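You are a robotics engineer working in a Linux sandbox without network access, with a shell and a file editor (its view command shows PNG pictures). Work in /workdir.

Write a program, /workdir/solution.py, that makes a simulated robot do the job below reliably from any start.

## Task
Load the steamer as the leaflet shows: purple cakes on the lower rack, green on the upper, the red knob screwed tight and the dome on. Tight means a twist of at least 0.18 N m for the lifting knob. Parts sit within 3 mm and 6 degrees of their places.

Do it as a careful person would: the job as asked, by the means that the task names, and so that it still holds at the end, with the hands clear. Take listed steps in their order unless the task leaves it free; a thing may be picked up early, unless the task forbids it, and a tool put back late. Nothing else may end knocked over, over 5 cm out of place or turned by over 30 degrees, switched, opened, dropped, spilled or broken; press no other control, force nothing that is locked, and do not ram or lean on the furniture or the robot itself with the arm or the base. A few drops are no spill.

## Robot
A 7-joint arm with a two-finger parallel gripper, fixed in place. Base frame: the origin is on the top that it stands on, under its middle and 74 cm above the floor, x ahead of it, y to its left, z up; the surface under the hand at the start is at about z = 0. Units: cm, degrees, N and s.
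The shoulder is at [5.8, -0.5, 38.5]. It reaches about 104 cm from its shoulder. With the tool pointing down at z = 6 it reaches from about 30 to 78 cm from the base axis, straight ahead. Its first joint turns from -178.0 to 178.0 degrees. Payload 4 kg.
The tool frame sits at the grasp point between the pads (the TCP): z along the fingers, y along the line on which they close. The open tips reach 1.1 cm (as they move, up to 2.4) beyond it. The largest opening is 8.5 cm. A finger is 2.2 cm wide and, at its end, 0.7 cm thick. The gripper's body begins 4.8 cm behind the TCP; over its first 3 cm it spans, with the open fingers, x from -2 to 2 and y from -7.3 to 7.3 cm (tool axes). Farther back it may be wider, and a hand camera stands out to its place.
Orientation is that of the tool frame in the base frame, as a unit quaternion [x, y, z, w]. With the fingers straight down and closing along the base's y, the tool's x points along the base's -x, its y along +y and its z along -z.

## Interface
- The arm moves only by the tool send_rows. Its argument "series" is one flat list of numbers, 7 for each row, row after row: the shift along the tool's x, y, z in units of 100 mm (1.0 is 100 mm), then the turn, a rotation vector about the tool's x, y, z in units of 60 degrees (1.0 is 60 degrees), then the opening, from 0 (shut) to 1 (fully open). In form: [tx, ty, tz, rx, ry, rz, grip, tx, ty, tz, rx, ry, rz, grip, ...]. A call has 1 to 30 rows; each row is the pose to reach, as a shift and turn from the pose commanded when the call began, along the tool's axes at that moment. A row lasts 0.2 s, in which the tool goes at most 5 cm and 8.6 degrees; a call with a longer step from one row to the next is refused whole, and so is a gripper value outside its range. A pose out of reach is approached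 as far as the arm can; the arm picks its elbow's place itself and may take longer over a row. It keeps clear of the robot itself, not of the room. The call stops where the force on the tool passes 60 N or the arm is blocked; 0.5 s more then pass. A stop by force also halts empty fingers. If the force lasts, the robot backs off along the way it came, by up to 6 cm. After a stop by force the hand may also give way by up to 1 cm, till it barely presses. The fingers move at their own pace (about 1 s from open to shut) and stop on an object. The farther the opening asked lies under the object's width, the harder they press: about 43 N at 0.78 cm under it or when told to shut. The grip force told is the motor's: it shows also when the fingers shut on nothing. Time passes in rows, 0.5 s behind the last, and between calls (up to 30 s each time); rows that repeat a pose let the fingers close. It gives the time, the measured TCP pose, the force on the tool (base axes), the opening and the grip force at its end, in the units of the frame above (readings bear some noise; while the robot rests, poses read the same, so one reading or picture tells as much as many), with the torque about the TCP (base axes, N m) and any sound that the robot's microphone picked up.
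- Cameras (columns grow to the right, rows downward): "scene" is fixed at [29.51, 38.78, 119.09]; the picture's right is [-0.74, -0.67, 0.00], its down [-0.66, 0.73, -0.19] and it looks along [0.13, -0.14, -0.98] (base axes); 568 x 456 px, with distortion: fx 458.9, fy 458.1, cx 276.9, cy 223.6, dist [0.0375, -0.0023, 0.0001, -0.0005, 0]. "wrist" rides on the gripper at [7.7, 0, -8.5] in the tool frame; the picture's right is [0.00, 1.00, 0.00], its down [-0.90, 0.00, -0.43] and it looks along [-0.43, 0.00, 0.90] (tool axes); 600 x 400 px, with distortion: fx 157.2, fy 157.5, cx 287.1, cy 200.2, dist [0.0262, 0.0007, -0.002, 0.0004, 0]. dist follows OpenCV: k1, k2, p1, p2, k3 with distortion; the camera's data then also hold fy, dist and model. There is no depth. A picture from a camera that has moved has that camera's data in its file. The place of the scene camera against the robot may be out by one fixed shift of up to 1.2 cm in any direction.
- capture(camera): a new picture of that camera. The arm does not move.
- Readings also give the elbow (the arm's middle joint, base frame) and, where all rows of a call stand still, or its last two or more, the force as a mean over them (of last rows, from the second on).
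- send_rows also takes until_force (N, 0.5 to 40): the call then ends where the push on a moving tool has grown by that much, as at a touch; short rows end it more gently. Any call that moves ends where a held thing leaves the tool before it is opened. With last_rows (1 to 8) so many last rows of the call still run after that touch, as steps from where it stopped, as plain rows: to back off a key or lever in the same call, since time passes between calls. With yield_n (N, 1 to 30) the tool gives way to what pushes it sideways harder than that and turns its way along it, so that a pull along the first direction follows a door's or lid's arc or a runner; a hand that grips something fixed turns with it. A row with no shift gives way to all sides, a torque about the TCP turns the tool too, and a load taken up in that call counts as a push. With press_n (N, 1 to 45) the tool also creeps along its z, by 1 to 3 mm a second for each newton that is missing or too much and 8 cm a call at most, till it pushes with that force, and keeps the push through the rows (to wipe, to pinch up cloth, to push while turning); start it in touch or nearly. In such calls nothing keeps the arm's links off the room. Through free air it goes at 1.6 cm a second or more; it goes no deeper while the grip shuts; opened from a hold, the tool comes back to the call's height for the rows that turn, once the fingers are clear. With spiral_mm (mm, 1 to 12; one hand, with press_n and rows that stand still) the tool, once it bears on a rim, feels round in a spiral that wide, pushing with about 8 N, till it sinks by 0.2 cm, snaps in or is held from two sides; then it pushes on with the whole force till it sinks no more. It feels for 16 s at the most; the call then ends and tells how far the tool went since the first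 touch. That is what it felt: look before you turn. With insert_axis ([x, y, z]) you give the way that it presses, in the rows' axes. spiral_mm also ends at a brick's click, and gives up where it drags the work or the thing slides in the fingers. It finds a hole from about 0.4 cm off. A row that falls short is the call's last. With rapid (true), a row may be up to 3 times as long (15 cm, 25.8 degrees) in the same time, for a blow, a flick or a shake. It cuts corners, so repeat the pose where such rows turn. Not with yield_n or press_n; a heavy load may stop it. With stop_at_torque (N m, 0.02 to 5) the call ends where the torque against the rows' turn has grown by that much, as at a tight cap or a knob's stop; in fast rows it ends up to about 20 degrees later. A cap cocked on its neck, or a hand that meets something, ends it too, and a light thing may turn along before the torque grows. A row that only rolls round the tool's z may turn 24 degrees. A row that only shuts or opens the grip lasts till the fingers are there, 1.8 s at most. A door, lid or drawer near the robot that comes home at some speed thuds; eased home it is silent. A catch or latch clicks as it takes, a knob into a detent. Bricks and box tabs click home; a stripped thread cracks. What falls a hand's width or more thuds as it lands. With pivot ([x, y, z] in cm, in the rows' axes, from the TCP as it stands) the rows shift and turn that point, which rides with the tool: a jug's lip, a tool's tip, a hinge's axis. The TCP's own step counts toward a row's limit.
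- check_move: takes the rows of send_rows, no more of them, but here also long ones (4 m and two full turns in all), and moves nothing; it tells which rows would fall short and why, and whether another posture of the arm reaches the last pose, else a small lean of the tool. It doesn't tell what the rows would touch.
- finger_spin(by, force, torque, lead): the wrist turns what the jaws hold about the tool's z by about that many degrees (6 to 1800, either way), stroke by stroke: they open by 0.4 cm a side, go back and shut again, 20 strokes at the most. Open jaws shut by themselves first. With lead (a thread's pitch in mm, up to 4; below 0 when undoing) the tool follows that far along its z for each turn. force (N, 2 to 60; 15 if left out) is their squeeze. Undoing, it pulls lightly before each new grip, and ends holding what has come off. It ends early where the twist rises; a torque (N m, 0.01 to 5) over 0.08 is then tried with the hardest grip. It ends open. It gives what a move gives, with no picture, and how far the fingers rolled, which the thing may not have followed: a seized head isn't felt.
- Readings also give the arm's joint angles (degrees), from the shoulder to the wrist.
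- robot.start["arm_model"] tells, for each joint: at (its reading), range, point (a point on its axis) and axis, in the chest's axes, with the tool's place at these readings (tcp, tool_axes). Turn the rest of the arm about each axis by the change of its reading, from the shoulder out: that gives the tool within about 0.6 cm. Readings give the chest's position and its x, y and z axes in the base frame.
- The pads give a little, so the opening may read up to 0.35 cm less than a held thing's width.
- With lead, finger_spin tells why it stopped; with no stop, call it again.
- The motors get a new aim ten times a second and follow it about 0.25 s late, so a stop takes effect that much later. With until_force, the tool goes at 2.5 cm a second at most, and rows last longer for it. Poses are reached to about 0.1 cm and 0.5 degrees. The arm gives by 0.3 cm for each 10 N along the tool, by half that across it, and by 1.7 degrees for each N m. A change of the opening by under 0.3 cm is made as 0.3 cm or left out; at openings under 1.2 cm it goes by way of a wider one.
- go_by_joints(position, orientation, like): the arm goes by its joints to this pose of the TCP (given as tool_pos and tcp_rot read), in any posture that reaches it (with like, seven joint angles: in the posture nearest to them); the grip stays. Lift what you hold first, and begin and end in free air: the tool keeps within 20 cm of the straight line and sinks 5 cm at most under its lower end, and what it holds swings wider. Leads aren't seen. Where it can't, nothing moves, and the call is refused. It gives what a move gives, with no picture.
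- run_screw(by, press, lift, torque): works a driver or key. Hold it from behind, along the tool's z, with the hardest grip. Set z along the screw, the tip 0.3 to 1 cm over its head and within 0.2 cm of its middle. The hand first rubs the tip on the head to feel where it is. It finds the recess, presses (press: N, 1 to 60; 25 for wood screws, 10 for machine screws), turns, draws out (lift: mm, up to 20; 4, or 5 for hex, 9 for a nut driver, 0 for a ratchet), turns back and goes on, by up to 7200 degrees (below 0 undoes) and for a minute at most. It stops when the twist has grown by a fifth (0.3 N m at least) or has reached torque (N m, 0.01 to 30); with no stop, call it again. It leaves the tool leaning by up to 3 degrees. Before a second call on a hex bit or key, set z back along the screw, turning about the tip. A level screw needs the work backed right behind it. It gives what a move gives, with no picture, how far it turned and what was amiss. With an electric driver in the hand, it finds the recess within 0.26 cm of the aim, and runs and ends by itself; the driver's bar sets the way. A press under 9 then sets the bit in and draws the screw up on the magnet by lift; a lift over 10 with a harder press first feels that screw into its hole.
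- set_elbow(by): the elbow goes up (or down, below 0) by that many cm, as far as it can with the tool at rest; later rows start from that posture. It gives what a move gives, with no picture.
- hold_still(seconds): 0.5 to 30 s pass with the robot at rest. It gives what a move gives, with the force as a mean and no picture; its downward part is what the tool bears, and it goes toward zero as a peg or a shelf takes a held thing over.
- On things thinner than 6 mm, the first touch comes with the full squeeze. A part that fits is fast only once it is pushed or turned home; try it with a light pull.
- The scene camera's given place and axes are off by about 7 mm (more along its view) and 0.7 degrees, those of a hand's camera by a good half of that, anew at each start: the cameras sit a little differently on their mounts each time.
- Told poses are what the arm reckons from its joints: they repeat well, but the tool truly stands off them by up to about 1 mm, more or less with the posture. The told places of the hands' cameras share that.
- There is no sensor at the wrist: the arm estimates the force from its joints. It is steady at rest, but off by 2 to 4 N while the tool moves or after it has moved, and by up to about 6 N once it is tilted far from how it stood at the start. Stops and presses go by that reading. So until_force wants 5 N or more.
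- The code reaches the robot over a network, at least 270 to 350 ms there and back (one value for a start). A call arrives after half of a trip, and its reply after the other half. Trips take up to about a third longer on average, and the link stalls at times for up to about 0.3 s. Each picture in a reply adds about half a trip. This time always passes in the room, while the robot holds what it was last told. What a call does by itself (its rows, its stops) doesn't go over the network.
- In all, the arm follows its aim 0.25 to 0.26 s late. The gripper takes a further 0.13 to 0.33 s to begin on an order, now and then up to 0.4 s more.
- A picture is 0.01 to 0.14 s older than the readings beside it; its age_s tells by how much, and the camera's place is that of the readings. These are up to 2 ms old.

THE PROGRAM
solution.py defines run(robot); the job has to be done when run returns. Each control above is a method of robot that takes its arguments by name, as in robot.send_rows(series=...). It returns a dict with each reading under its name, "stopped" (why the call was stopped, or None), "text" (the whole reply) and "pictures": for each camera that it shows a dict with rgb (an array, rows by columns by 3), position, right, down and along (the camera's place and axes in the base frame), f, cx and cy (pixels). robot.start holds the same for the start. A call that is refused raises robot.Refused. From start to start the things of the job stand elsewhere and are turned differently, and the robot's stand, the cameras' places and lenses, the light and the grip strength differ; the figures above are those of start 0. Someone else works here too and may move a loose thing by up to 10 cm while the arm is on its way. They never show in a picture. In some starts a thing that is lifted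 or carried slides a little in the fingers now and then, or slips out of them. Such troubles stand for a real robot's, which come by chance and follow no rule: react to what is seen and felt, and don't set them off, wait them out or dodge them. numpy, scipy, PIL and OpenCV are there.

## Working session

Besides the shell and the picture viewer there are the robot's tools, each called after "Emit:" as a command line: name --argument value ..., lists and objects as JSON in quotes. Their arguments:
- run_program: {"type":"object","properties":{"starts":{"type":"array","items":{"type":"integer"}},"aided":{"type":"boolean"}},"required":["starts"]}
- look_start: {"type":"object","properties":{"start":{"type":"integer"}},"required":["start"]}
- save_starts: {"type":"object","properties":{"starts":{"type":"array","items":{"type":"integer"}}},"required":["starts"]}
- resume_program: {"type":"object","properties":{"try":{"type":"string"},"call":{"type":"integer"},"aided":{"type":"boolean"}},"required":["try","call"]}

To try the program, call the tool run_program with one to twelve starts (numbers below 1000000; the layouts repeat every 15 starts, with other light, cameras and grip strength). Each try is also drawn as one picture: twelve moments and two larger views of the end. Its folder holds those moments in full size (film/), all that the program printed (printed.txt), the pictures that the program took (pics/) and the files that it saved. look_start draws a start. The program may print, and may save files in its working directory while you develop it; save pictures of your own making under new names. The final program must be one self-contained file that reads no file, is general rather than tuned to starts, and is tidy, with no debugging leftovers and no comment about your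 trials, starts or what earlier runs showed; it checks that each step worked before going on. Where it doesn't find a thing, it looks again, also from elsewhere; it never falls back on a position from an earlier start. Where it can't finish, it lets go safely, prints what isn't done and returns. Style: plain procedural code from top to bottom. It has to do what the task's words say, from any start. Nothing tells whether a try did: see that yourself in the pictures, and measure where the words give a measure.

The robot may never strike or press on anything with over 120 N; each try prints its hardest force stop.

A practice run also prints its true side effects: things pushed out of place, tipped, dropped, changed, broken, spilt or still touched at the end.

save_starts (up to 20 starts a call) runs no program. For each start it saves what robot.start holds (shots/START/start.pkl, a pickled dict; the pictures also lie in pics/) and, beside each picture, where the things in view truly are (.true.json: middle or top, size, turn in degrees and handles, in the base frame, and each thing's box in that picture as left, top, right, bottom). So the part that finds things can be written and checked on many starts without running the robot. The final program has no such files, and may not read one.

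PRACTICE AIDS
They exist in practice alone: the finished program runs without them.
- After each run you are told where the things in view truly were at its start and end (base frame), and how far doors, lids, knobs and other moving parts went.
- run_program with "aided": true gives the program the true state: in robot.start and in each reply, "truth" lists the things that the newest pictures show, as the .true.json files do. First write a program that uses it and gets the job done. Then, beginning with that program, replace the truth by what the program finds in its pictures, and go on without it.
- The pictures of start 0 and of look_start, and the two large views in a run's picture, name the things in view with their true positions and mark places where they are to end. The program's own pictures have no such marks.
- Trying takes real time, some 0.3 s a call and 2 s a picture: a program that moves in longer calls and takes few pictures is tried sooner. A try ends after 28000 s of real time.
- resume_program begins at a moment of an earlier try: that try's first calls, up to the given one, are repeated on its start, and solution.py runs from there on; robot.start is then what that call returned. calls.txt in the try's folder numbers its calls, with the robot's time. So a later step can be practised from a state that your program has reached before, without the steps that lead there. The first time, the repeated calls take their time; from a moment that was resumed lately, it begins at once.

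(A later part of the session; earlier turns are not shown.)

Emit:
run_program --starts '[21,26,27,28,29,30,31,32,33,34,35,37]' --aided true

```text
start 21: the program ran to its end; ended at 1202 s after 512 calls; force stops 0; side effects: none; picture: runs/027_start21/film.png
truly, at the start (base frame, cm): spacer tube middle [39.7, -21.3, 1.6], turned -52.0 degrees; steaming rack middle [57.6, -25.2, 1.2], turned 177.0 degrees; purple cake cup middle [3.1, -26.0, 1.9], turned 85.0 degrees; purple cake cup middle [18.0, -22.0, 1.9], turned 115.0 degrees; purple cake cup middle [69.7, -41.5, 1.9], turned 158.0 degrees; purple cake cup middle [26.5, -12.1, 1.9], turned -111.0 degrees; purple cake cup middle [9.7, -30.3, 1.9], turned -2.0 degrees; spacer tube middle [33.0, -17.1, 1.6], turned -126.0 degrees; steaming rack middle [55.6, -44.8, 1.2], turned 180.0 degrees; green cake cup middle [49.9, -10.0, 1.9], turned 30.0 degrees; green cake cup middle [69.8, -49.5, 1.9], turned 21.0 degrees; green cake cup middle [-4.1, -24.8, 1.9], turned 12.0 degrees; green cake cup middle [10.0, -37.5, 1.9], turned 119.0 degrees; green cake cup middle [64.8, -11.4, 1.9], turned 10.0 degrees; glass dome middle [-1.0, -54.0, 7.6], turned -1.0 degrees; lifting knob middle [16.2, -48.4, 1.2], turned -88.0 degrees
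truly, at the end (base frame, cm): steaming rack middle [32.1, -37.1, 11.2], turned 144.0 degrees; purple cake cup middle [28.8, -32.5, 5.3], turned 179.0 degrees; purple cake cup middle [37.3, -38.8, 5.3], turned -180.0 degrees; purple cake cup middle [35.5, -32.6, 5.3], turned 180.0 degrees; steaming rack middle [32.2, -37.0, 5.8], turned 179.0 degrees; green cake cup middle [28.7, -41.6, 10.7], turned 1.0 degrees; green cake cup middle [26.7, -35.3, 10.7], turned 1.0 degrees; green cake cup middle [37.4, -35.3, 10.7], turned 0.0 degrees; green cake cup middle [32.0, -31.4, 10.7], turned -179.0 degrees; green cake cup middle [35.3, -41.6, 10.7], turned -1.0 degrees; glass dome middle [32.0, -37.0, 11.0], turned 41.0 degrees; lifting knob middle [32.0, -37.0, 13.6], turned -122.0 degrees; steamer pan middle [32.0, -37.0, 6.7], turned 180.0 degrees; leaflet middle [41.0, -64.7, 13.3], turned 180.0 degrees
The steamer is loaded.

start 26: the program ran to its end; ended at 409 s after 205 calls; force stops 0; side effects: none; picture: runs/027_start26/film.png
truly, at the start (base frame, cm): spacer tube middle [32.4, 14.4, 1.6], turned -87.0 degrees; steaming rack middle [57.0, 21.7, 1.2], turned -135.0 degrees; purple cake cup middle [25.0, 1.3, 1.9], turned 130.0 degrees; purple cake cup middle [30.3, -26.5, 1.9], turned 123.0 degrees; purple cake cup middle [65.9, 44.5, 1.9], turned -97.0 degrees; purple cake cup middle [24.7, -21.0, 1.9], turned -85.0 degrees; purple cake cup middle [35.4, -18.8, 1.9], turned 68.0 degrees; spacer tube middle [37.5, 23.7, 1.6], turned -136.0 degrees; steaming rack middle [71.0, 7.7, 1.2], turned -135.0 degrees; green cake cup middle [44.0, 41.8, 1.9], turned 63.0 degrees; green cake cup middle [71.3, 27.5, 1.9], turned 116.0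 degrees; green cake cup middle [13.6, -24.5, 1.9], turned -116.0 degrees; green cake cup middle [20.2, -33.8, 1.9], turned 46.0 degrees; green cake cup middle [95.1, 5.4, 1.9], turned -171.0 degrees; glass dome middle [43.3, -33.9, 7.6], turned -132.0 degrees; lifting knob middle [47.8, 29.8, 1.2], turned -55.0 degrees
truly, at the end (base frame, cm): spacer tube middle [41.2, 16.4, 1.0], turned -37.0 degrees; steaming rack middle [57.0, 21.7, 1.2], turned -135.0 degrees; purple cake cup middle [25.0, 1.3, 1.9], turned 130.0 degrees; purple cake cup middle [30.3, -26.5, 1.9], turned 123.0 degrees; purple cake cup middle [65.9, 44.5, 1.9], turned -97.0 degrees; purple cake cup middle [35.4, -18.8, 1.9], turned 68.0 degrees; spacer tube middle [37.5, 23.7, 1.6], turned -136.0 degrees; steaming rack middle [71.0, 7.7, 1.2], turned -135.0 degrees; green cake cup middle [44.0, 41.8, 1.9], turned 63.0 degrees; green cake cup middle [71.3, 27.5, 1.9], turned 116.0 degrees; green cake cup middle [13.6, -24.5, 1.9], turned -116.0 degrees; green cake cup middle [20.2, -33.8, 1.9], turned 46.0 degrees; green cake cup middle [95.1, 5.4, 1.9], turned -171.0 degrees; glass dome middle [43.3, -33.9, 7.6], turned -132.0 degrees; lifting knob middle [47.8, 29.8, 1.2], turned -55.0 degrees; steamer pan middle [48.8, -3.5, 6.7], turned -135.0 degrees
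INJECT tip spacer
Trouble: the spacer slipped out of the fingers.
Trouble: a move was cut short.
Trouble: a move was cut short.
Trouble: a move was cut short.
Trouble: a move was cut short.
Trouble: a move was cut short.
Trouble: a move was cut short.
Stopped: a step failed again and again. Not done: lower spacer, lower rack, purple cake 1, purple cake 2, purple cake 3, purple cake 4, purple cake 5, upper spacer, upper rack, green cake 1, green cake 2, green cake 3, green cake 4, green cake 5, red knob, dome.

start 27: the program ran to its end; ended at 1615 s after 876 calls; force stops 0; side effects: none; picture: runs/027_start27/film.png
truly, at the start (base frame, cm): spacer tube middle [43.6, 10.4, 1.6], turned -165.0 degrees; steaming rack middle [56.7, 20.0, 1.2], turned -135.0 degrees; purple cake cup middle [24.2, -3.3, 1.9], turned -136.0 degrees; purple cake cup middle [26.2, -18.1, 1.9], turned -102.0 degrees; purple cake cup middle [75.1, 27.8, 1.9], turned -102.0 degrees; purple cake cup middle [33.4, 10.6, 1.9], turned -142.0 degrees; purple cake cup middle [14.2, -24.0, 1.9], turned 36.0 degrees; spacer tube middle [38.5, 15.6, 1.6], turned -3.0 degrees; steaming rack middle [71.0, 7.7, 1.2], turned -135.0 degrees; green cake cup middle [67.9, 38.3, 1.9], turned -68.0 degrees; green cake cup middle [87.1, 12.2, 1.9], turned -51.0 degrees; green cake cup middle [14.7, -5.9, 1.9], turned -23.0 degrees; green cake cup middle [20.9, -33.4, 1.9], turned 47.0 degrees; green cake cup middle [41.6, 37.1, 1.9], turned 22.0 degrees; glass dome middle [38.2, -27.6, 7.6], turned -135.0 degrees; lifting knob middle [32.3, -14.8, 1.2], turned -37.0 degrees
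truly, at the end (base frame, cm): steaming rack middle [48.9, -3.5, 5.9], turned -136.0 degrees; purple cake cup middle [46.1, -8.4, 5.3], turned -136.0 degrees; purple cake cup middle [54.0, -1.1, 5.3], turned 42.0 degrees; purple cake cup middle [52.7, -7.5, 5.3], turned -135.0 degrees; purple cake cup middle [43.4, -2.5, 5.5], turned 46.0 degrees; steaming rack middle [71.0, 7.7, 1.2], turned -135.0 degrees; green cake cup middle [67.9, 38.3, 1.9], turned -68.0 degrees; green cake cup middle [87.1, 12.2, 1.9], turned -51.0 degrees; green cake cup middle [14.7, -5.9, 1.9], turned -23.0 degrees; green cake cup middle [41.6, 37.1, 1.9], turned 22.0 degrees; glass dome middle [38.2, -27.6, 7.6], turned -135.0 degrees; fairy bulb middle [76.4, 36.9, 2.2], turned -135.0 degrees; fairy bulb middle [79.7, 40.2, 2.2], turned -135.0 degrees
INJECT view spacer
Trouble: the spacer slipped out of the fingers.
Trouble: there is no room to grip the spacer.
INJECT tip purple cake
Trouble: the purple cake slipped out of the fingers.
Trouble: no spacer is to be seen.
Trouble: no spacer is to be seen.
Trouble: no spacer is to be seen.
Trouble: no spacer is to be seen.
Trouble: no spacer is to be seen.
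Trouble: no spacer is to be seen.
Trouble: no spacer is to be seen.
Stopped: a step failed again and again. Not done: upper spacer, upper rack, green cake 1, green cake 2, green cake 3, green cake 4, green cake 5, red knob, dome.

start 28: the program ran to its end; ended at 1122 s after 512 calls; force stops 0; side effects: none; picture: runs/027_start28/film.png
truly, at the start (base frame, cm): spacer tube middle [43.8, 12.5, 1.6], turned 139.0 degrees; steaming rack middle [47.0, 34.4, 1.2], turned -44.0 degrees; purple cake cup middle [25.8, -4.9, 1.9], turned -146.0 degrees; purple cake cup middle [26.7, -16.2, 1.9], turned 48.0 degrees; purple cake cup middle [62.3, 39.8, 1.9], turned -34.0 degrees; purple cake cup middle [31.2, 18.6, 1.9], turned -81.0 degrees; purple cake cup middle [32.1, -8.8, 1.9], turned 38.0 degrees; spacer tube middle [35.3, 13.8, 1.6], turned 72.0 degrees; steaming rack middle [74.5, 11.2, 1.2], turned -135.0 degrees; green cake cup middle [62.8, 29.6, 1.9], turned -127.0 degrees; green cake cup middle [90.5, 17.5, 1.9], turned -138.0 degrees; green cake cup middle [17.4, -12.6, 1.9], turned -68.0 degrees; green cake cup middle [17.9, -25.5, 1.9], turned -57.0 degrees; green cake cup middle [81.4, 24.9, 1.9], turned 47.0 degrees; glass dome middle [41.8, -27.8, 7.6], turned -179.0 degrees; lifting knob middle [33.6, 3.5, 1.2], turned 89.0 degrees
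truly, at the end (base frame, cm): steaming rack middle [52.4, 0.1, 11.2], turned -99.0 degrees; purple cake cup middle [46.8, 1.0, 5.3], turned 45.0 degrees; purple cake cup middle [57.4, 2.4, 5.3], turned -135.0 degrees; purple cake cup middle [51.5, 5.5, 5.3], turned 44.0 degrees; steaming rack middle [52.4, 0.0, 5.8], turned -136.0 degrees; green cake cup middle [55.0, 4.9, 10.7], turned -135.0 degrees; green cake cup middle [48.4, 3.9, 10.7], turned -136.0 degrees; green cake cup middle [47.3, -2.5, 10.7], turned 44.0 degrees; green cake cup middle [53.2, -5.6, 10.7], turned 45.0 degrees; green cake cup middle [57.9, -0.8, 10.7], turned 45.0 degrees; glass dome middle [52.5, 0.0, 11.0], turned -142.0 degrees; lifting knob middle [52.3, 0.0, 13.6], turned 22.0 degrees; steamer pan middle [52.3, 0.0, 6.7], turned -135.0 degrees; leaflet middle [81.3, -10.0, 13.3], turned -135.0 degrees
The steamer is loaded.

start 29: the program ran to its end; ended at 1128 s after 520 calls; force stops 0; side effects: none; picture: runs/027_start29/film.png
truly, at the start (base frame, cm): spacer tube middle [41.7, 16.6, 1.6], turned 27.0 degrees; steaming rack middle [50.8, 36.4, 1.2], turned -38.0 degrees; purple cake cup middle [28.6, 0.6, 1.9], turned 173.0 degrees; purple cake cup middle [40.4, -16.5, 1.9], turned -119.0 degrees; purple cake cup middle [66.5, 44.9, 1.9], turned -91.0 degrees; purple cake cup middle [35.3, -10.3, 1.9], turned -108.0 degrees; purple cake cup middle [32.9, 10.2, 1.9], turned -95.0 degrees; spacer tube middle [60.8, -11.6, 1.6], turned 166.0 degrees; steaming rack middle [74.5, 11.2, 1.2], turned -135.0 degrees; green cake cup middle [69.1, 28.3, 1.9], turned -112.0 degrees; green cake cup middle [77.8, 26.3, 1.9], turned -151.0 degrees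; green cake cup middle [23.0, -13.8, 1.9], turned -13.0 degrees; green cake cup middle [16.8, -23.3, 1.9], turned 129.0 degrees; green cake cup middle [60.6, 25.0, 1.9], turned 104.0 degrees; glass dome middle [47.3, -30.5, 7.6], turned -131.0 degrees; lifting knob middle [37.0, 21.7, 1.2], turned -95.0 degrees
truly, at the end (base frame, cm): steaming rack middle [52.3, 0.2, 11.2], turned -98.0 degrees; purple cake cup middle [46.8, 1.0, 5.3], turned -137.0 degrees; purple cake cup middle [51.5, 5.6, 5.3], turned -134.0 degrees; steaming rack middle [52.4, 0.2, 5.8], turned -135.0 degrees; green cake cup middle [57.9, -0.7, 10.7], turned -135.0 degrees; green cake cup middle [48.4, 4.0, 10.7], turned -136.0 degrees; green cake cup middle [47.4, -2.5, 10.7], turned 47.0 degrees; green cake cup middle [53.2, -5.5, 10.7], turned -136.0 degrees; green cake cup middle [54.8, 5.1, 10.7], turned 48.0 degrees; glass dome middle [52.4, 0.0, 11.0], turned -95.0 degrees; lifting knob middle [52.3, 0.2, 13.6], turned -179.0 degrees; steamer pan middle [52.3, 0.2, 6.7], turned -135.0 degrees; leaflet middle [77.8, -13.8, 13.3], turned -135.0 degrees
The steamer is loaded.

start 30: the program ran to its end; ended at 1528 s after 803 calls; force stops 0; side effects: none; picture: runs/027_start30/film.png
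truly, at the start (base frame, cm): spacer tube middle [44.9, 20.1, 1.6], turned 22.0 degrees; steaming rack middle [60.5, 30.6, 1.2], turned -132.0 degrees; purple cake cup middle [35.0, 24.5, 1.9], turned 173.0 degrees; purple cake cup middle [30.2, 9.6, 1.9], turned -36.0 degrees; purple cake cup middle [82.8, 41.2, 1.9], turned 161.0 degrees; purple cake cup middle [33.2, 0.7, 1.9], turned 55.0 degrees; purple cake cup middle [24.3, -24.3, 1.9], turned 102.0 degrees; spacer tube middle [64.9, 0.6, 1.6], turned 74.0 degrees; steaming rack middle [74.5, 18.3, 1.2], turned -135.0 degrees; green cake cup middle [38.4, 37.6, 1.9], turned 73.0 degrees; green cake cup middle [97.1, 18.4, 1.9], turned 28.0 degrees; green cake cup middle [20.6, 4.3, 1.9], turned -157.0 degrees; green cake cup middle [28.6, -11.7, 1.9], turned -52.0 degrees; green cake cup middle [86.7, 27.6, 1.9], turned 59.0 degrees; glass dome middle [44.5, -20.6, 7.6], turned -130.0 degrees; lifting knob middle [39.5, 17.8, 1.2], turned -143.0 degrees
truly, at the end (base frame, cm): steaming rack middle [52.4, 7.1, 11.2], turned -171.0 degrees; purple cake cup middle [51.4, 12.6, 5.3], turned 44.0 degrees; purple cake cup middle [46.9, 8.0, 5.3], turned -139.0 degrees; steaming rack middle [52.5, 7.1, 5.9], turned -135.0 degrees; green cake cup middle [57.9, 6.3, 10.7], turned 47.0 degrees; green cake cup middle [53.3, 1.6, 10.7], turned 45.0 degrees; green cake cup middle [47.4, 4.5, 10.7], turned -135.0 degrees; green cake cup middle [54.8, 12.1, 10.7], turned 46.0 degrees; green cake cup middle [48.3, 11.0, 10.7], turned 44.0 degrees; glass dome middle [44.5, -20.6, 7.6], turned -130.0 degrees; lifting knob middle [52.7, 19.2, 1.2], turned -165.0 degrees; steamer pan middle [52.3, 7.1, 6.7], turned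 -135.0 degrees; leaflet middle [78.3, -6.1, 13.3], turned -135.0 degrees; fairy bulb middle [80.0, 47.5, 2.2], turned -135.0 degrees; hanging eye middle [89.7, 36.0, 0.8], turned -165.0 degrees
INJECT rod spacer
Trouble: the spacer slipped out of the fingers.
INJECT view rack
Trouble: the rack slipped out of the fingers.
INJECT hole purple cake
Trouble: the purple cake slipped out of the fingers.
INJECT tip knob
Trouble: the knob slipped out of the fingers.
Trouble: there is no room to grip the knob.
Trouble: the fingers met something beside the knob.
Trouble: there is no room to grip the knob.
Trouble: the knob slipped out of the fingers.
Trouble: there is no room to grip the knob.
Trouble: there is no room to grip the knob.
Stopped: a step failed again and again. Not done: red knob, dome.

start 31: the program ran to its end; ended at 1283 s after 761 calls; force stops 0; side effects: none; picture: runs/027_start31/film.png
truly, at the start (base frame, cm): spacer tube middle [57.2, -11.4, 1.6], turned -143.0 degrees; steaming rack middle [67.2, -25.3, 1.2], turned 178.0 degrees; purple cake cup middle [30.9, -21.1, 1.9], turned 166.0 degrees; purple cake cup middle [12.7, -23.3, 1.9], turned -98.0 degrees; purple cake cup middle [83.2, -32.7, 1.9], turned -95.0 degrees; purple cake cup middle [49.5, -20.0, 1.9], turned 2.0 degrees; purple cake cup middle [39.8, -9.3, 1.9], turned 44.0 degrees; spacer tube middle [18.3, -21.5, 1.6], turned -174.0 degrees; steaming rack middle [66.0, -44.1, 1.2], turned 179.0 degrees; green cake cup middle [75.8, -7.8, 1.9], turned -163.0 degrees; green cake cup middle [82.6, -52.4, 1.9], turned -115.0 degrees; green cake cup middle [23.7, -18.1, 1.9], turned -179.0 degrees; green cake cup middle [0.4, -32.7, 1.9], turned 0.0 degrees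; green cake cup middle [81.6, -44.4, 1.9], turned -91.0 degrees; glass dome middle [14.9, -52.0, 7.6], turned 148.0 degrees; lifting knob middle [46.6, -14.2, 1.2], turned -84.0 degrees
truly, at the end (base frame, cm): spacer tube middle [57.2, -11.4, 1.6], turned -143.0 degrees; steaming rack middle [67.2, -25.3, 1.2], turned 178.0 degrees; purple cake cup middle [42.0, -42.7, 5.3], turned -179.0 degrees; purple cake cup middle [45.2, -32.5, 5.3], turned 179.0 degrees; purple cake cup middle [36.7, -38.8, 5.3], turned -179.0 degrees; purple cake cup middle [38.7, -32.5, 5.3], turned 3.0 degrees; purple cake cup middle [45.3, -10.5, 1.9], turned -70.0 degrees; steaming rack middle [42.1, -37.0, 5.9], turned -180.0 degrees; green cake cup middle [75.8, -7.8, 1.9], turned -163.0 degrees; green cake cup middle [82.6, -52.4, 1.9], turned -115.0 degrees; green cake cup middle [23.7, -18.1, 1.9], turned -179.0 degrees; green cake cup middle [0.4, -32.7, 1.9], turned 0.0 degrees; green cake cup middle [81.6, -44.4, 1.9], turned -91.0 degrees; glass dome middle [14.9, -52.0, 7.6], turned 148.0 degrees; lifting knob middle [47.9, -13.5, 1.2], turned -94.0 degrees
INJECT rod rack
Trouble: the rack slipped out of the fingers.
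INJECT carry purple cake
Trouble: the purple cake slipped out of the fingers.
Trouble: no purple cake is to be seen.
Trouble: no purple cake is to be seen.
Trouble: no purple cake is to be seen.
Trouble: no purple cake is to be seen.
Trouble: no purple cake is to be seen.
Trouble: no purple cake is to be seen.
Trouble: no purple cake is to be seen.
Stopped: a step failed again and again. Not done: purple cake 5, upper spacer, upper rack, green cake 1, green cake 2, green cake 3, green cake 4, green cake 5, red knob, dome.

start 32: the program ran to its end; ended at 1184 s after 553 calls; force stops 0; side effects: none; picture: runs/027_start32/film.png
truly, at the start (base frame, cm): spacer tube middle [39.7, 27.4, 1.6], turned -72.0 degrees; steaming rack middle [57.0, 28.7, 1.2], turned -135.0 degrees; purple cake cup middle [23.3, 18.4, 1.9], turned -132.0 degrees; purple cake cup middle [33.8, 18.2, 1.9], turned 56.0 degrees; purple cake cup middle [48.8, 42.0, 1.9], turned 115.0 degrees; purple cake cup middle [22.7, 2.6, 1.9], turned 161.0 degrees; purple cake cup middle [25.7, -15.2, 1.9], turned -127.0 degrees; spacer tube middle [45.3, 20.3, 1.6], turned -17.0 degrees; steaming rack middle [69.7, 14.8, 1.2], turned -131.0 degrees; green cake cup middle [66.9, 39.2, 1.9], turned -137.0 degrees; green cake cup middle [74.7, 31.5, 1.9], turned 177.0 degrees; green cake cup middle [15.5, -4.9, 1.9], turned -40.0 degrees; green cake cup middle [19.2, -29.8, 1.9], turned 126.0 degrees; green cake cup middle [63.4, 50.5, 1.9], turned 104.0 degrees; glass dome middle [38.6, -22.6, 7.6], turned -132.0 degrees; lifting knob middle [30.7, -5.8, 1.2], turned -67.0 degrees
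truly, at the end (base frame, cm): steaming rack middle [48.9, 3.6, 11.2], turned -171.0 degrees; purple cake cup middle [47.9, 9.1, 5.3], turned 46.0 degrees; steaming rack middle [48.9, 3.6, 5.8], turned -135.0 degrees; green cake cup middle [54.3, 2.6, 10.7], turned -135.0 degrees; green cake cup middle [43.7, 1.1, 10.7], turned -135.0 degrees; green cake cup middle [51.4, 8.6, 10.7], turned 44.0 degrees; green cake cup middle [44.9, 7.7, 10.7], turned -135.0 degrees; green cake cup middle [49.7, -1.9, 10.7], turned 46.0 degrees; glass dome middle [48.9, 3.6, 11.0], turned -93.0 degrees; steamer pan middle [48.8, 3.6, 6.7], turned -135.0 degrees; leaflet middle [74.7, -9.6, 13.3], turned -135.0 degrees
The steamer is loaded.

start 33: the program ran to its end; ended at 1305 s after 734 calls; force stops 0; side effects: none; picture: runs/027_start33/film.png
truly, at the start (base frame, cm): spacer tube middle [24.1, 22.2, 1.6], turned -90.0 degrees; steaming rack middle [64.0, 42.9, 1.2], turned -135.0 degrees; purple cake cup middle [42.1, 29.3, 1.9], turned -172.0 degrees; purple cake cup middle [32.1, 5.2, 1.9], turned -116.0 degrees; purple cake cup middle [73.7, 58.4, 1.9], turned -161.0 degrees; purple cake cup middle [33.1, 18.2, 1.9], turned 169.0 degrees; purple cake cup middle [38.6, 36.3, 1.9], turned 139.0 degrees; spacer tube middle [51.7, 38.6, 1.6], turned -55.0 degrees; steaming rack middle [77.6, 29.3, 1.2], turned -138.0 degrees; green cake cup middle [55.3, 53.6, 1.9], turned -118.0 degrees; green cake cup middle [90.0, 40.7, 1.9], turned -143.0 degrees; green cake cup middle [25.2, -12.5, 1.9], turned 130.0 degrees; green cake cup middle [29.9, -3.9, 1.9], turned -2.0 degrees; green cake cup middle [82.1, 46.6, 1.9], turned -120.0 degrees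; glass dome middle [44.8, -12.7, 7.6], turned 134.0 degrees; lifting knob middle [39.9, 8.2, 1.2], turned 160.0 degrees
truly, at the end (base frame, cm): spacer tube middle [24.1, 22.2, 1.6], turned -90.0 degrees; steaming rack middle [64.0, 42.9, 1.2], turned -135.0 degrees; purple cake cup middle [55.1, 23.2, 5.3], turned -136.0 degrees; purple cake cup middle [50.3, 18.7, 5.3], turned -135.0 degrees; purple cake cup middle [70.3, -14.1, 2.2], turned -88.0 degrees; purple cake cup middle [53.2, 12.9, 5.3], turned -136.0 degrees; purple cake cup middle [60.8, 20.1, 5.3], turned 43.0 degrees; steaming rack middle [55.9, 17.8, 5.9], turned -136.0 degrees; green cake cup middle [55.3, 53.6, 1.9], turned -118.0 degrees; green cake cup middle [90.0, 40.7, 1.9], turned -143.0 degrees; green cake cup middle [25.2, -12.5, 1.9], turned 130.0 degrees; green cake cup middle [29.9, -3.9, 1.9], turned -2.0 degrees; green cake cup middle [82.1, 46.6, 1.9], turned -120.0 degrees; glass dome middle [44.8, -12.7, 7.6], turned 134.0 degrees; lifting knob middle [39.9, 8.2, 1.2], turned 160.0 degrees
INJECT carry purple cake
Trouble: the purple cake slipped out of the fingers.
INJECT view purple cake
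Trouble: the purple cake slipped out of the fingers.
Trouble: there is no room to grip the purple cake.
Trouble: there is no room to grip the purple cake.
Trouble: there is no room to grip the purple cake.
Trouble: there is no room to grip the purple cake.
Trouble: there is no room to grip the purple cake.
Trouble: there is no room to grip the purple cake.
Stopped: a step failed again and again. Not done: purple cake 5, upper spacer, upper rack, green cake 1, green cake 2, green cake 3, green cake 4, green cake 5, red knob, dome.

start 34: the program ran to its end; ended at 1548 s after 742 calls; force stops 0; side effects: none; picture: runs/027_start34/film.png
truly, at the start (base frame, cm): spacer tube middle [33.2, 0.5, 1.6], turned 58.0 degrees; steaming rack middle [50.8, 14.6, 1.2], turned -135.0 degrees; purple cake cup middle [17.3, 5.2, 1.9], turned -54.0 degrees; purple cake cup middle [27.0, -24.7, 1.9], turned 53.0 degrees; purple cake cup middle [52.8, 35.8, 1.9], turned 59.0 degrees; purple cake cup middle [22.7, -9.8, 1.9], turned 34.0 degrees; purple cake cup middle [30.3, 5.7, 1.9], turned 35.0 degrees; spacer tube middle [63.7, 24.6, 1.6], turned -163.0 degrees; steaming rack middle [63.2, 0.7, 1.2], turned -137.0 degrees; green cake cup middle [73.6, 24.1, 1.9], turned -118.0 degrees; green cake cup middle [79.0, 7.6, 1.9], turned -171.0 degrees; green cake cup middle [16.7, -31.1, 1.9], turned -45.0 degrees; green cake cup middle [1.6, -27.1, 1.9], turned -107.0 degrees; green cake cup middle [68.7, 14.0, 1.9], turned 37.0 degrees; glass dome middle [33.5, -42.2, 7.6], turned 127.0 degrees; lifting knob middle [24.2, 16.0, 1.2], turned 153.0 degrees
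truly, at the end (base frame, cm): steaming rack middle [41.9, -10.6, 11.2], turned -171.0 degrees; purple cake cup middle [46.7, -8.0, 5.3], turned -135.0 degrees; purple cake cup middle [45.7, -14.6, 5.3], turned 46.0 degrees; purple cake cup middle [40.9, -5.1, 5.3], turned 45.0 degrees; purple cake cup middle [36.2, -9.7, 5.3], turned 44.0 degrees; steaming rack middle [41.7, -10.5, 5.8], turned -135.0 degrees; green cake cup middle [42.6, -16.1, 10.7], turned -135.0 degrees; green cake cup middle [47.2, -11.5, 10.7], turned -136.0 degrees; green cake cup middle [44.2, -5.7, 10.7], turned 44.0 degrees; green cake cup middle [37.8, -6.6, 10.7], turned 43.0 degrees; green cake cup middle [36.8, -13.1, 10.7], turned 46.0 degrees; glass dome middle [41.7, -10.6, 11.0], turned 168.0 degrees; lifting knob middle [41.7, -10.6, 13.6], turned 18.0 degrees; steamer pan middle [41.7, -10.6, 6.7], turned -135.0 degrees; leaflet middle [67.7, -23.8, 13.3], turned -135.0 degrees
INJECT tip purple cake
Trouble: the purple cake slipped out of the fingers.
INJECT view green cake
Trouble: the green cake slipped out of the fingers.
INJECT rod knob
Trouble: the knob slipped out of the fingers.
The steamer is loaded.

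start 35: the program ran to its end; ended at 1930 s after 1102 calls; force stops 0; side effects: none; picture: runs/027_start35/film.png
truly, at the start (base frame, cm): spacer tube middle [33.4, 17.5, 1.6], turned 35.0 degrees; steaming rack middle [49.7, 36.8, 1.2], turned 107.0 degrees; purple cake cup middle [25.1, 1.9, 1.9], turned -159.0 degrees; purple cake cup middle [39.1, -10.0, 1.9], turned -85.0 degrees; purple cake cup middle [78.6, 36.2, 1.9], turned -43.0 degrees; purple cake cup middle [34.5, -2.2, 1.9], turned 18.0 degrees; purple cake cup middle [46.5, 17.5, 1.9], turned -148.0 degrees; spacer tube middle [41.5, 22.0, 1.6], turned -114.0 degrees; steaming rack middle [76.9, 16.2, 1.2], turned -132.0 degrees; green cake cup middle [62.9, 21.0, 1.9], turned 135.0 degrees; green cake cup middle [67.9, 40.6, 1.9], turned 129.0 degrees; green cake cup middle [39.7, 13.5, 1.9], turned -38.0 degrees; green cake cup middle [23.3, -25.1, 1.9], turned 136.0 degrees; green cake cup middle [102.7, 14.6, 1.9], turned -73.0 degrees; glass dome middle [47.0, -29.1, 7.6], turned -1.0 degrees; lifting knob middle [35.3, 7.9, 1.2], turned -58.0 degrees
truly, at the end (base frame, cm): steaming rack middle [55.8, 3.5, 11.3], turned 45.0 degrees; purple cake cup middle [50.4, 4.4, 5.3], turned -135.0 degrees; purple cake cup middle [60.8, 6.1, 5.3], turned 45.0 degrees; purple cake cup middle [55.0, 9.1, 5.3], turned -133.0 degrees; steaming rack middle [56.0, 3.6, 5.9], turned -135.0 degrees; green cake cup middle [46.8, 23.8, 1.9], turned -4.0 degrees; green cake cup middle [50.9, 1.0, 10.7], turned 43.0 degrees; green cake cup middle [58.5, 8.6, 10.7], turned -134.0 degrees; green cake cup middle [61.4, 2.7, 10.7], turned -137.0 degrees; green cake cup middle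 [51.9, 7.5, 10.7], turned -134.0 degrees; glass dome middle [47.0, -29.1, 7.6], turned -1.0 degrees; lifting knob middle [35.3, 7.9, 1.2], turned -58.0 degrees
INJECT carry spacer
Trouble: the spacer slipped out of the fingers.
Trouble: the rack slipped out of the fingers.
Trouble: the cake does not sit in its hole.
INJECT tip purple cake
Trouble: the purple cake slipped out of the fingers.
INJECT carry green cake
Trouble: the green cake slipped out of the fingers.
INJECT hole green cake
Trouble: the green cake slipped out of the fingers.
Trouble: no green cake is to be seen.
Trouble: no green cake is to be seen.
Trouble: no green cake is to be seen.
Trouble: no green cake is to be seen.
Trouble: no green cake is to be seen.
Trouble: no green cake is to be seen.
Trouble: no green cake is to be seen.
Stopped: a step failed again and again. Not done: green cake 5, red knob, dome.

start 37: the program ran to its end; ended at 1631 s after 769 calls; force stops 0; side effects: none; picture: runs/027_start37/film.png
truly, at the start (base frame, cm): spacer tube middle [39.5, 13.4, 1.6], turned 124.0 degrees; steaming rack middle [53.6, 27.0, 1.2], turned -146.0 degrees; purple cake cup middle [18.7, -1.0, 1.9], turned -108.0 degrees; purple cake cup middle [26.8, -19.9, 1.9], turned -91.0 degrees; purple cake cup middle [71.2, 31.8, 1.9], turned 102.0 degrees; purple cake cup middle [26.3, 11.2, 1.9], turned 138.0 degrees; purple cake cup middle [38.2, -18.8, 1.9], turned 35.0 degrees; spacer tube middle [31.6, 2.0, 1.6], turned 176.0 degrees; steaming rack middle [69.8, 7.7, 1.2], turned -133.0 degrees; green cake cup middle [50.8, 47.0, 1.9], turned -60.0 degrees; green cake cup middle [85.3, 11.7, 1.9], turned 118.0 degrees; green cake cup middle [31.0, -11.4, 1.9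], turned -75.0 degrees; green cake cup middle [25.2, -40.2, 1.9], turned -98.0 degrees; green cake cup middle [78.1, 23.4, 1.9], turned 153.0 degrees; glass dome middle [44.8, -34.3, 7.6], turned -135.0 degrees; lifting knob middle [37.1, 8.6, 1.2], turned 166.0 degrees
truly, at the end (base frame, cm): steaming rack middle [48.9, -3.5, 11.2], turned -171.0 degrees; purple cake cup middle [43.4, -2.6, 5.3], turned -136.0 degrees; purple cake cup middle [53.9, -1.0, 5.3], turned -136.0 degrees; purple cake cup middle [48.0, 2.0, 5.3], turned 45.0 degrees; steaming rack middle [48.9, -3.5, 5.8], turned -135.0 degrees; green cake cup middle [49.8, -9.0, 10.7], turned -133.0 degrees; green cake cup middle [44.0, -6.1, 10.7], turned 45.0 degrees; green cake cup middle [51.4, 1.5, 10.7], turned -134.0 degrees; green cake cup middle [44.9, 0.4, 10.7], turned 47.0 degrees; green cake cup middle [54.4, -4.3, 10.7], turned 44.0 degrees; glass dome middle [48.9, -3.5, 11.0], turned -97.0 degrees; lifting knob middle [48.8, -3.5, 13.6], turned 97.0 degrees; steamer pan middle [48.8, -3.5, 6.7], turned -135.0 degrees; leaflet middle [75.7, -15.9, 13.3], turned -135.0 degrees
INJECT view purple cake
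Trouble: the purple cake slipped out of the fingers.
INJECT tip spacer
Trouble: the spacer slipped out of the fingers.
INJECT tip green cake
Trouble: the green cake slipped out of the fingers.
INJECT pan dome
Trouble: the dome slipped out of the fingers.
The steamer is loaded.
```

```bash
cd /workdir; grep -c leant runs/027*/trace.txt | grep -v ":0"; for s in 26 27 30 31; do echo "=== $s"; grep -E "^(STEP|INJECT|TROUBLE|fallen)" runs/027_start$s/trace.txt | cut -c1-150 | awk '!/^STEP/{if(p)print p;p="";print} /^STEP/{p=$0}' | head -50; done
```

```text
=== 26
STEP 76 load_spacer 1.6
INJECT tip spacer oad_spacer>slide_on_rod>over_rod>inspect>travel>follow>sweep
TROUBLE the spacer slipped out of the fingers
fallen spacer 3 [41.51 20.   -0.75] 0.6480720957220896
fallen fit 6 [42.56 21.28  0.91] 89.53840859230151 -141.67984965589346 0.9535714285714286
fallen TRUTH spacer tube [41.4, 20.3, 1.0] tilt 90 yaw -52.0
fallen spacer 3 [40.74 16.38 -0.75] 0.7742965879879286
fallen fit 6 [41.66 17.76  0.94] 89.58984241045502 -134.08379529465952 0.959409594095941
fallen TRUTH spacer tube [40.7, 16.6, 1.0] tilt 90 yaw -44.0
TROUBLE a move was cut short
TROUBLE a move was cut short
TROUBLE a move was cut short
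TROUBLE a move was cut short
TROUBLE a move was cut short
TROUBLE a move was cut short
=== 27
STEP 75 load_spacer 1.6
INJECT view spacer ersist>load_spacer>slide_on_rod>over_rod>travel>follow>sweep
TROUBLE the spacer slipped out of the fingers
fallen spacer 3 [41.3  -2.91 -0.75] 0.6144910726413191
fallen fit 6 [41.29 -2.79  0.64] 0.7689650624497187 -82.27161333948877 0.7521008403361344
fallen TRUTH spacer tube [41.3, -2.9, 2.2] tilt 0 yaw -153.0
TROUBLE there is no room to grip the spacer
fallen spacer 3 [39.96  1.3  12.75] 0.5946180713337266
fallen fit 6 [38.38  1.28 11.88] 93.36974220201303 -18.61755374993118 0.2342007434944238
fallen TRUTH spacer tube [41.3, -2.9, 2.2] tilt 0 yaw -153.0
STEP 261 load_cake purple cake 0
INJECT tip purple cake ersist>persist>persist>load_cake>inspect>travel>follow>sweep
TROUBLE the purple cake slipped out of the fingers
fallen purple cake 3 [43.28 15.99  0.75] 0.7606656864013496
fallen fit 6 [45.32 15.99  1.55] 72.36273909425914 173.73810486414934 0.583793738489871
fallen TRUTH purple cake cup [43.6, 16.2, 2.2] tilt 68 yaw -68.0
fallen purple cake 3 [46.13 16.1   0.75] 0.8247998786724362
fallen fit 6 [46.15 15.98 -0.01] 1.6209827715509129 114.74484027169554 0.7369477911646586
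fallen TRUTH purple cake cup [46.1, 16.0, 1.9] tilt 0 yaw -52.0
STEP 523 load_spacer 7.0
TROUBLE no spacer is to be seen
TROUBLE no spacer is to be seen
TROUBLE no spacer is to be seen
TROUBLE no spacer is to be seen
TROUBLE no spacer is to be seen
TROUBLE no spacer is to be seen
TROUBLE no spacer is to be seen
=== 30
STEP 78 load_spacer 1.6
INJECT rod spacer sist>persist>persist>load_spacer>slide_on_rod>lower_to>shift
TROUBLE the spacer slipped out of the fingers
STEP 131 load_rack 4.7 0
INJECT view rack >persist>load_rack>slide_on_rod>over_rod>travel>follow>sweep
TROUBLE the rack slipped out of the fingers
fallen rack 3 [40.36  1.98  5.25] 0.717565056123916
fallen fit 3 [40.72  2.21  4.24] 3.600297494306807 -154.87317181804792 0.8032936870997255
fallen TRUTH steaming rack [40.8, 2.2, 5.5] tilt 4 yaw -133.0
fallen rack 3 [54.09 32.04  1.5 ] 0.7757396633471111
fallen fit 3 [54.02 31.99 -0.04] 0.13889710409203082 -16.86783544493021 0.9568273092369478
fallen TRUTH steaming rack [54.1, 32.1, 1.2] tilt 0 yaw -114.0
STEP 284 load_cake purple cake 3
INJECT hole purple cake un>run>run>persist>persist>persist>load_cake>seat_cake>shift
TROUBLE the purple cake slipped out of the fingers
STEP 582 screw_knob
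INJECT tip knob sist>persist>screw_knob>over_rod>inspect>travel>follow>sweep
TROUBLE the knob slipped out of the fingers
fallen knob 3 [50.93 18.58  0.  ] 0.7107558954200827
fallen fit 6 [51.54 18.36 -1.2 ] 7.8609257267520825 -163.81478804410938 0.7623318385650224
fallen TRUTH lifting knob [51.3, 18.2, 1.2] tilt 180 yaw -157.0
TROUBLE there is no room to grip the knob
fallen knob 3 [51.19 18.58 -0.75] 0.7663847938243533
fallen fit 6 [51.32 18.25  2.28] 179.30074545528996 161.20363921160097 0.7174887892376681
fallen TRUTH lifting knob [51.3, 18.2, 1.2] tilt 180 yaw -157.0
TROUBLE the fingers met something beside the knob
fallen knob 3 [51.3  18.56 -0.75] 0.7803017594502031
fallen fit 6 [51.26 18.45 -1.28] 6.682113035193215 -77.90299307220754 0.7377777777777778
fallen TRUTH lifting knob [51.3, 18.2, 1.2] tilt 180 yaw -157.0
TROUBLE there is no room to grip the knob
fallen knob 3 [51.31 18.47  0.  ] 0.7764787016685138
fallen fit 6 [51.35 18.39 -1.34] 4.79860696763018 -110.55942972326103 0.7782805429864253
fallen TRUTH lifting knob [51.3, 18.2, 1.2] tilt 180 yaw -157.0
TROUBLE the knob slipped out of the fingers
fallen knob 3 [52.58 19.51 -1.5 ] 0.9132725509660345
fallen fit 6 [52.72 19.47 -1.22] 6.804621704660813 -104.16665401878197 0.7926829268292683
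fallen TRUTH lifting knob [52.7, 19.2, 1.2] tilt 180 yaw -165.0
TROUBLE there is no room to grip the knob
fallen knob 3 [52.71 19.42 -0.75] 0.946726045018909
fallen fit 6 [52.74 19.42 -1.29] 5.2408411062111515 -115.29094246752466 0.8008298755186722
fallen TRUTH lifting knob [52.7, 19.2, 1.2] tilt 180 yaw -165.0
TROUBLE there is no room to grip the knob
=== 31
STEP 129 load_rack 4.7 0
INJECT rod rack ersist>persist>persist>load_rack>slide_on_rod>lower_to>shift
TROUBLE the rack slipped out of the fingers
STEP 239 load_cake purple cake 2
INJECT carry purple cake ersist>persist>persist>load_cake>inspect>travel>follow>sweep
TROUBLE the purple cake slipped out of the fingers
fallen purple cake 3 [ 45.93 -13.72   1.5 ] 0.15485391223909487
fallen TRUTH purple cake cup [45.3, -10.5, 1.9] tilt 180 yaw -70.0
STEP 415 load_cake purple cake 4
TROUBLE no purple cake is to be seen
TROUBLE no purple cake is to be seen
TROUBLE no purple cake is to be seen
TROUBLE no purple cake is to be seen
TROUBLE no purple cake is to be seen
TROUBLE no purple cake is to be seen
TROUBLE no purple cake is to be seen
```

```bash
cd /workdir; for s in 33 34 35 37; do echo "=== $s"; grep -E "^(STEP|INJECT|TROUBLE|fallen)" runs/027_start$s/trace.txt | cut -c1-150 | awk '!/^STEP/{if(p)print p;p="";print} /^STEP/{p=$0}' | head -42; done
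```

```text
=== 33
STEP 125 load_cake purple cake 0
INJECT carry purple cake ersist>persist>persist>load_cake>inspect>travel>follow>sweep
TROUBLE the purple cake slipped out of the fingers
fallen purple cake 3 [47.33 21.85  3.75] 0.7903654433694652
fallen fit 6 [47.74 21.57  4.79] 12.310697203714774 155.91388618274502 0.7907869481765835
fallen TRUTH purple cake cup [47.3, 21.7, 6.7] tilt 12 yaw -154.0
fallen purple cake 3 [40.11 26.21  0.  ] 0.8236207124171735
fallen fit 6 [40.12 26.14 -0.17] 0.8069558880299149 124.29598342085677 0.8548387096774194
fallen TRUTH purple cake cup [40.1, 26.1, 1.9] tilt 0 yaw -153.0
STEP 300 load_cake purple cake 4
INJECT view purple cake un>run>persist>persist>persist>load_cake>travel>follow>sweep
TROUBLE the purple cake slipped out of the fingers
fallen purple cake 3 [ 68.85 -13.32   0.75] 0.3700958433556386
fallen fit 6 [ 71.89 -13.59   1.55] 72.1489654554672 -161.3317345489073 0.5261324041811847
fallen TRUTH purple cake cup [70.3, -14.1, 2.2] tilt 68 yaw -88.0
TROUBLE there is no room to grip the purple cake
TROUBLE there is no room to grip the purple cake
TROUBLE there is no room to grip the purple cake
TROUBLE there is no room to grip the purple cake
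TROUBLE there is no room to grip the purple cake
TROUBLE there is no room to grip the purple cake
=== 34
STEP 173 load_cake purple cake 1
INJECT tip purple cake ersist>persist>persist>load_cake>inspect>travel>follow>sweep
TROUBLE the purple cake slipped out of the fingers
fallen purple cake 3 [44.27 24.39  0.  ] 0.7244403280113682
fallen fit 6 [44.44 24.43 -0.04] 0.5071866273856255 76.09150145126756 0.7698412698412699
fallen TRUTH purple cake cup [44.5, 24.5, 1.9] tilt 0 yaw 20.0
STEP 428 load_cake green cake 1
INJECT view green cake un>run>persist>persist>persist>load_cake>travel>follow>sweep
TROUBLE the green cake slipped out of the fingers
fallen green cake 3 [ 34.47 -13.18   9.75] 0.8734363649969067
fallen fit 6 [ 34.54 -13.15  10.44] 1.2137702530545729 73.37513178376007 0.8381962864721485
fallen TRUTH green cake cup [34.6, -13.1, 12.3] tilt 1 yaw 47.0
fallen green cake 3 [46.06  7.95  0.  ] 0.9826033039718617
fallen fit 6 [46.    7.96  0.09] 0.8400928882550812 52.854824322213105 0.8191056910569106
fallen TRUTH green cake cup [46.1, 8.0, 1.9] tilt 0 yaw 73.0
STEP 625 screw_knob
INJECT rod knob rsist>persist>persist>screw_knob>start_thread>lower_to>shift
TROUBLE the knob slipped out of the fingers
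=== 35
STEP 82 load_spacer 1.6
INJECT carry spacer oad_spacer>slide_on_rod>over_rod>inspect>travel>follow>sweep
TROUBLE the spacer slipped out of the fingers
fallen spacer 3 [46.63 11.57  0.  ] 0.49383110807527797
fallen fit 6 [46.63 11.79  0.06] 0.4624095438269687 -111.02092173874551 0.8427947598253275
fallen TRUTH spacer tube [46.6, 11.8, 1.6] tilt 0 yaw -148.0
STEP 146 load_rack 4.7 0
TROUBLE the rack slipped out of the fingers
fallen rack 3 [76.38 16.06  1.5 ] 0.7217408175259094
fallen fit 3 [76.65 15.99  0.11] 1.4974574773005378 -57.569337069965655 0.87857847976308
fallen TRUTH steaming rack [76.7, 16.2, 1.2] tilt 0 yaw -134.0
STEP 193 load_cake purple cake 0
TROUBLE the cake does not sit in its hole
fallen purple cake 3 [55.12  9.07  3.  ] 0.8030063097337824
fallen fit 6 [55.14  8.9   3.24] 3.5865620697997223 94.6660874294288 0.811284046692607
fallen TRUTH purple cake cup [55.1, 9.1, 5.2] tilt 2 yaw -134.0
STEP 292 load_cake purple cake 3
INJECT tip purple cake ersist>persist>persist>load_cake>inspect>travel>follow>sweep
TROUBLE the purple cake slipped out of the fingers
fallen purple cake 3 [34.33 -0.92 -0.75] 0.7992491421584951
fallen fit 6 [34.36 -0.96 -0.  ] 1.042469561067205 100.48006805046386 0.7719298245614035
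fallen TRUTH purple cake cup [34.4, -0.9, 1.9] tilt 0 yaw -174.0
STEP 465 load_cake green cake 0
INJECT carry green cake ersist>persist>persist>load_cake>inspect>travel>follow>sweep
TROUBLE the green cake slipped out of the fingers
fallen green cake 3 [47.51 22.74 -1.5 ] 0.13500579952937558
fallen TRUTH green cake cup [46.8, 23.8, 1.9] tilt 180 yaw -4.0
STEP 626 load_cake green cake 3
INJECT hole green cake un>run>run>persist>persist>persist>load_cake>seat_cake>shift
TROUBLE the green cake slipped out of the fingers
STEP 746 load_cake green cake 4
TROUBLE no green cake is to be seen
TROUBLE no green cake is to be seen
TROUBLE no green cake is to be seen
TROUBLE no green cake is to be seen
TROUBLE no green cake is to be seen
TROUBLE no green cake is to be seen
TROUBLE no green cake is to be seen
=== 37
STEP 124 load_cake purple cake 0
INJECT view purple cake un>run>persist>persist>persist>load_cake>travel>follow>sweep
TROUBLE the purple cake slipped out of the fingers
fallen purple cake 3 [47.97  3.97  4.5 ] 0.7897832369641997
fallen fit 6 [48.01  3.79  4.64] 3.675255646772254 91.04652302327578 0.7686703096539163
fallen TRUTH purple cake cup [47.9, 4.0, 6.6] tilt 3 yaw 39.0
fallen purple cake 3 [62.03 12.14  0.75] 0.8327705545280356
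fallen fit 6 [62.03 12.14 -0.07] 0.8421412591842228 170.57773374358757 0.7475149105367793
fallen TRUTH purple cake cup [61.9, 12.2, 1.9] tilt 0 yaw 56.0
STEP 367 load_spacer 7.0
INJECT tip spacer oad_spacer>slide_on_rod>over_rod>inspect>travel>follow>sweep
TROUBLE the spacer slipped out of the fingers
fallen spacer 3 [47.53 15.32 -1.5 ] 0.6988117828313269
fallen fit 6 [45.89 14.83  0.91] 91.38855566754418 29.07583293715394 0.9366197183098591
fallen TRUTH spacer tube [47.1, 15.6, 1.0] tilt 90 yaw 118.0
fallen spacer 3 [45.99 13.91  0.  ] 0.8519218896941899
fallen fit 6 [45.88 13.98  0.02] 0.49575273697826405 -21.43370621784238 0.9515418502202643
fallen TRUTH spacer tube [45.8, 14.1, 1.6] tilt 0 yaw 92.0
STEP 577 load_cake green cake 2
INJECT tip green cake ersist>persist>persist>load_cake>inspect>travel>follow>sweep
TROUBLE the green cake slipped out of the fingers
fallen green cake 3 [72.93 24.06  0.  ] 0.9312032983405842
fallen fit 6 [73.02 24.12  0.05] 0.4784586835825028 -82.23382305500469 0.7581573896353166
fallen TRUTH green cake cup [72.9, 24.1, 1.9] tilt 0 yaw 143.0
STEP 722 put_dome
INJECT pan dome run>run>run>persist>persist>persist>put_dome>seat_dome>shift
TROUBLE the dome slipped out of the fingers
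```

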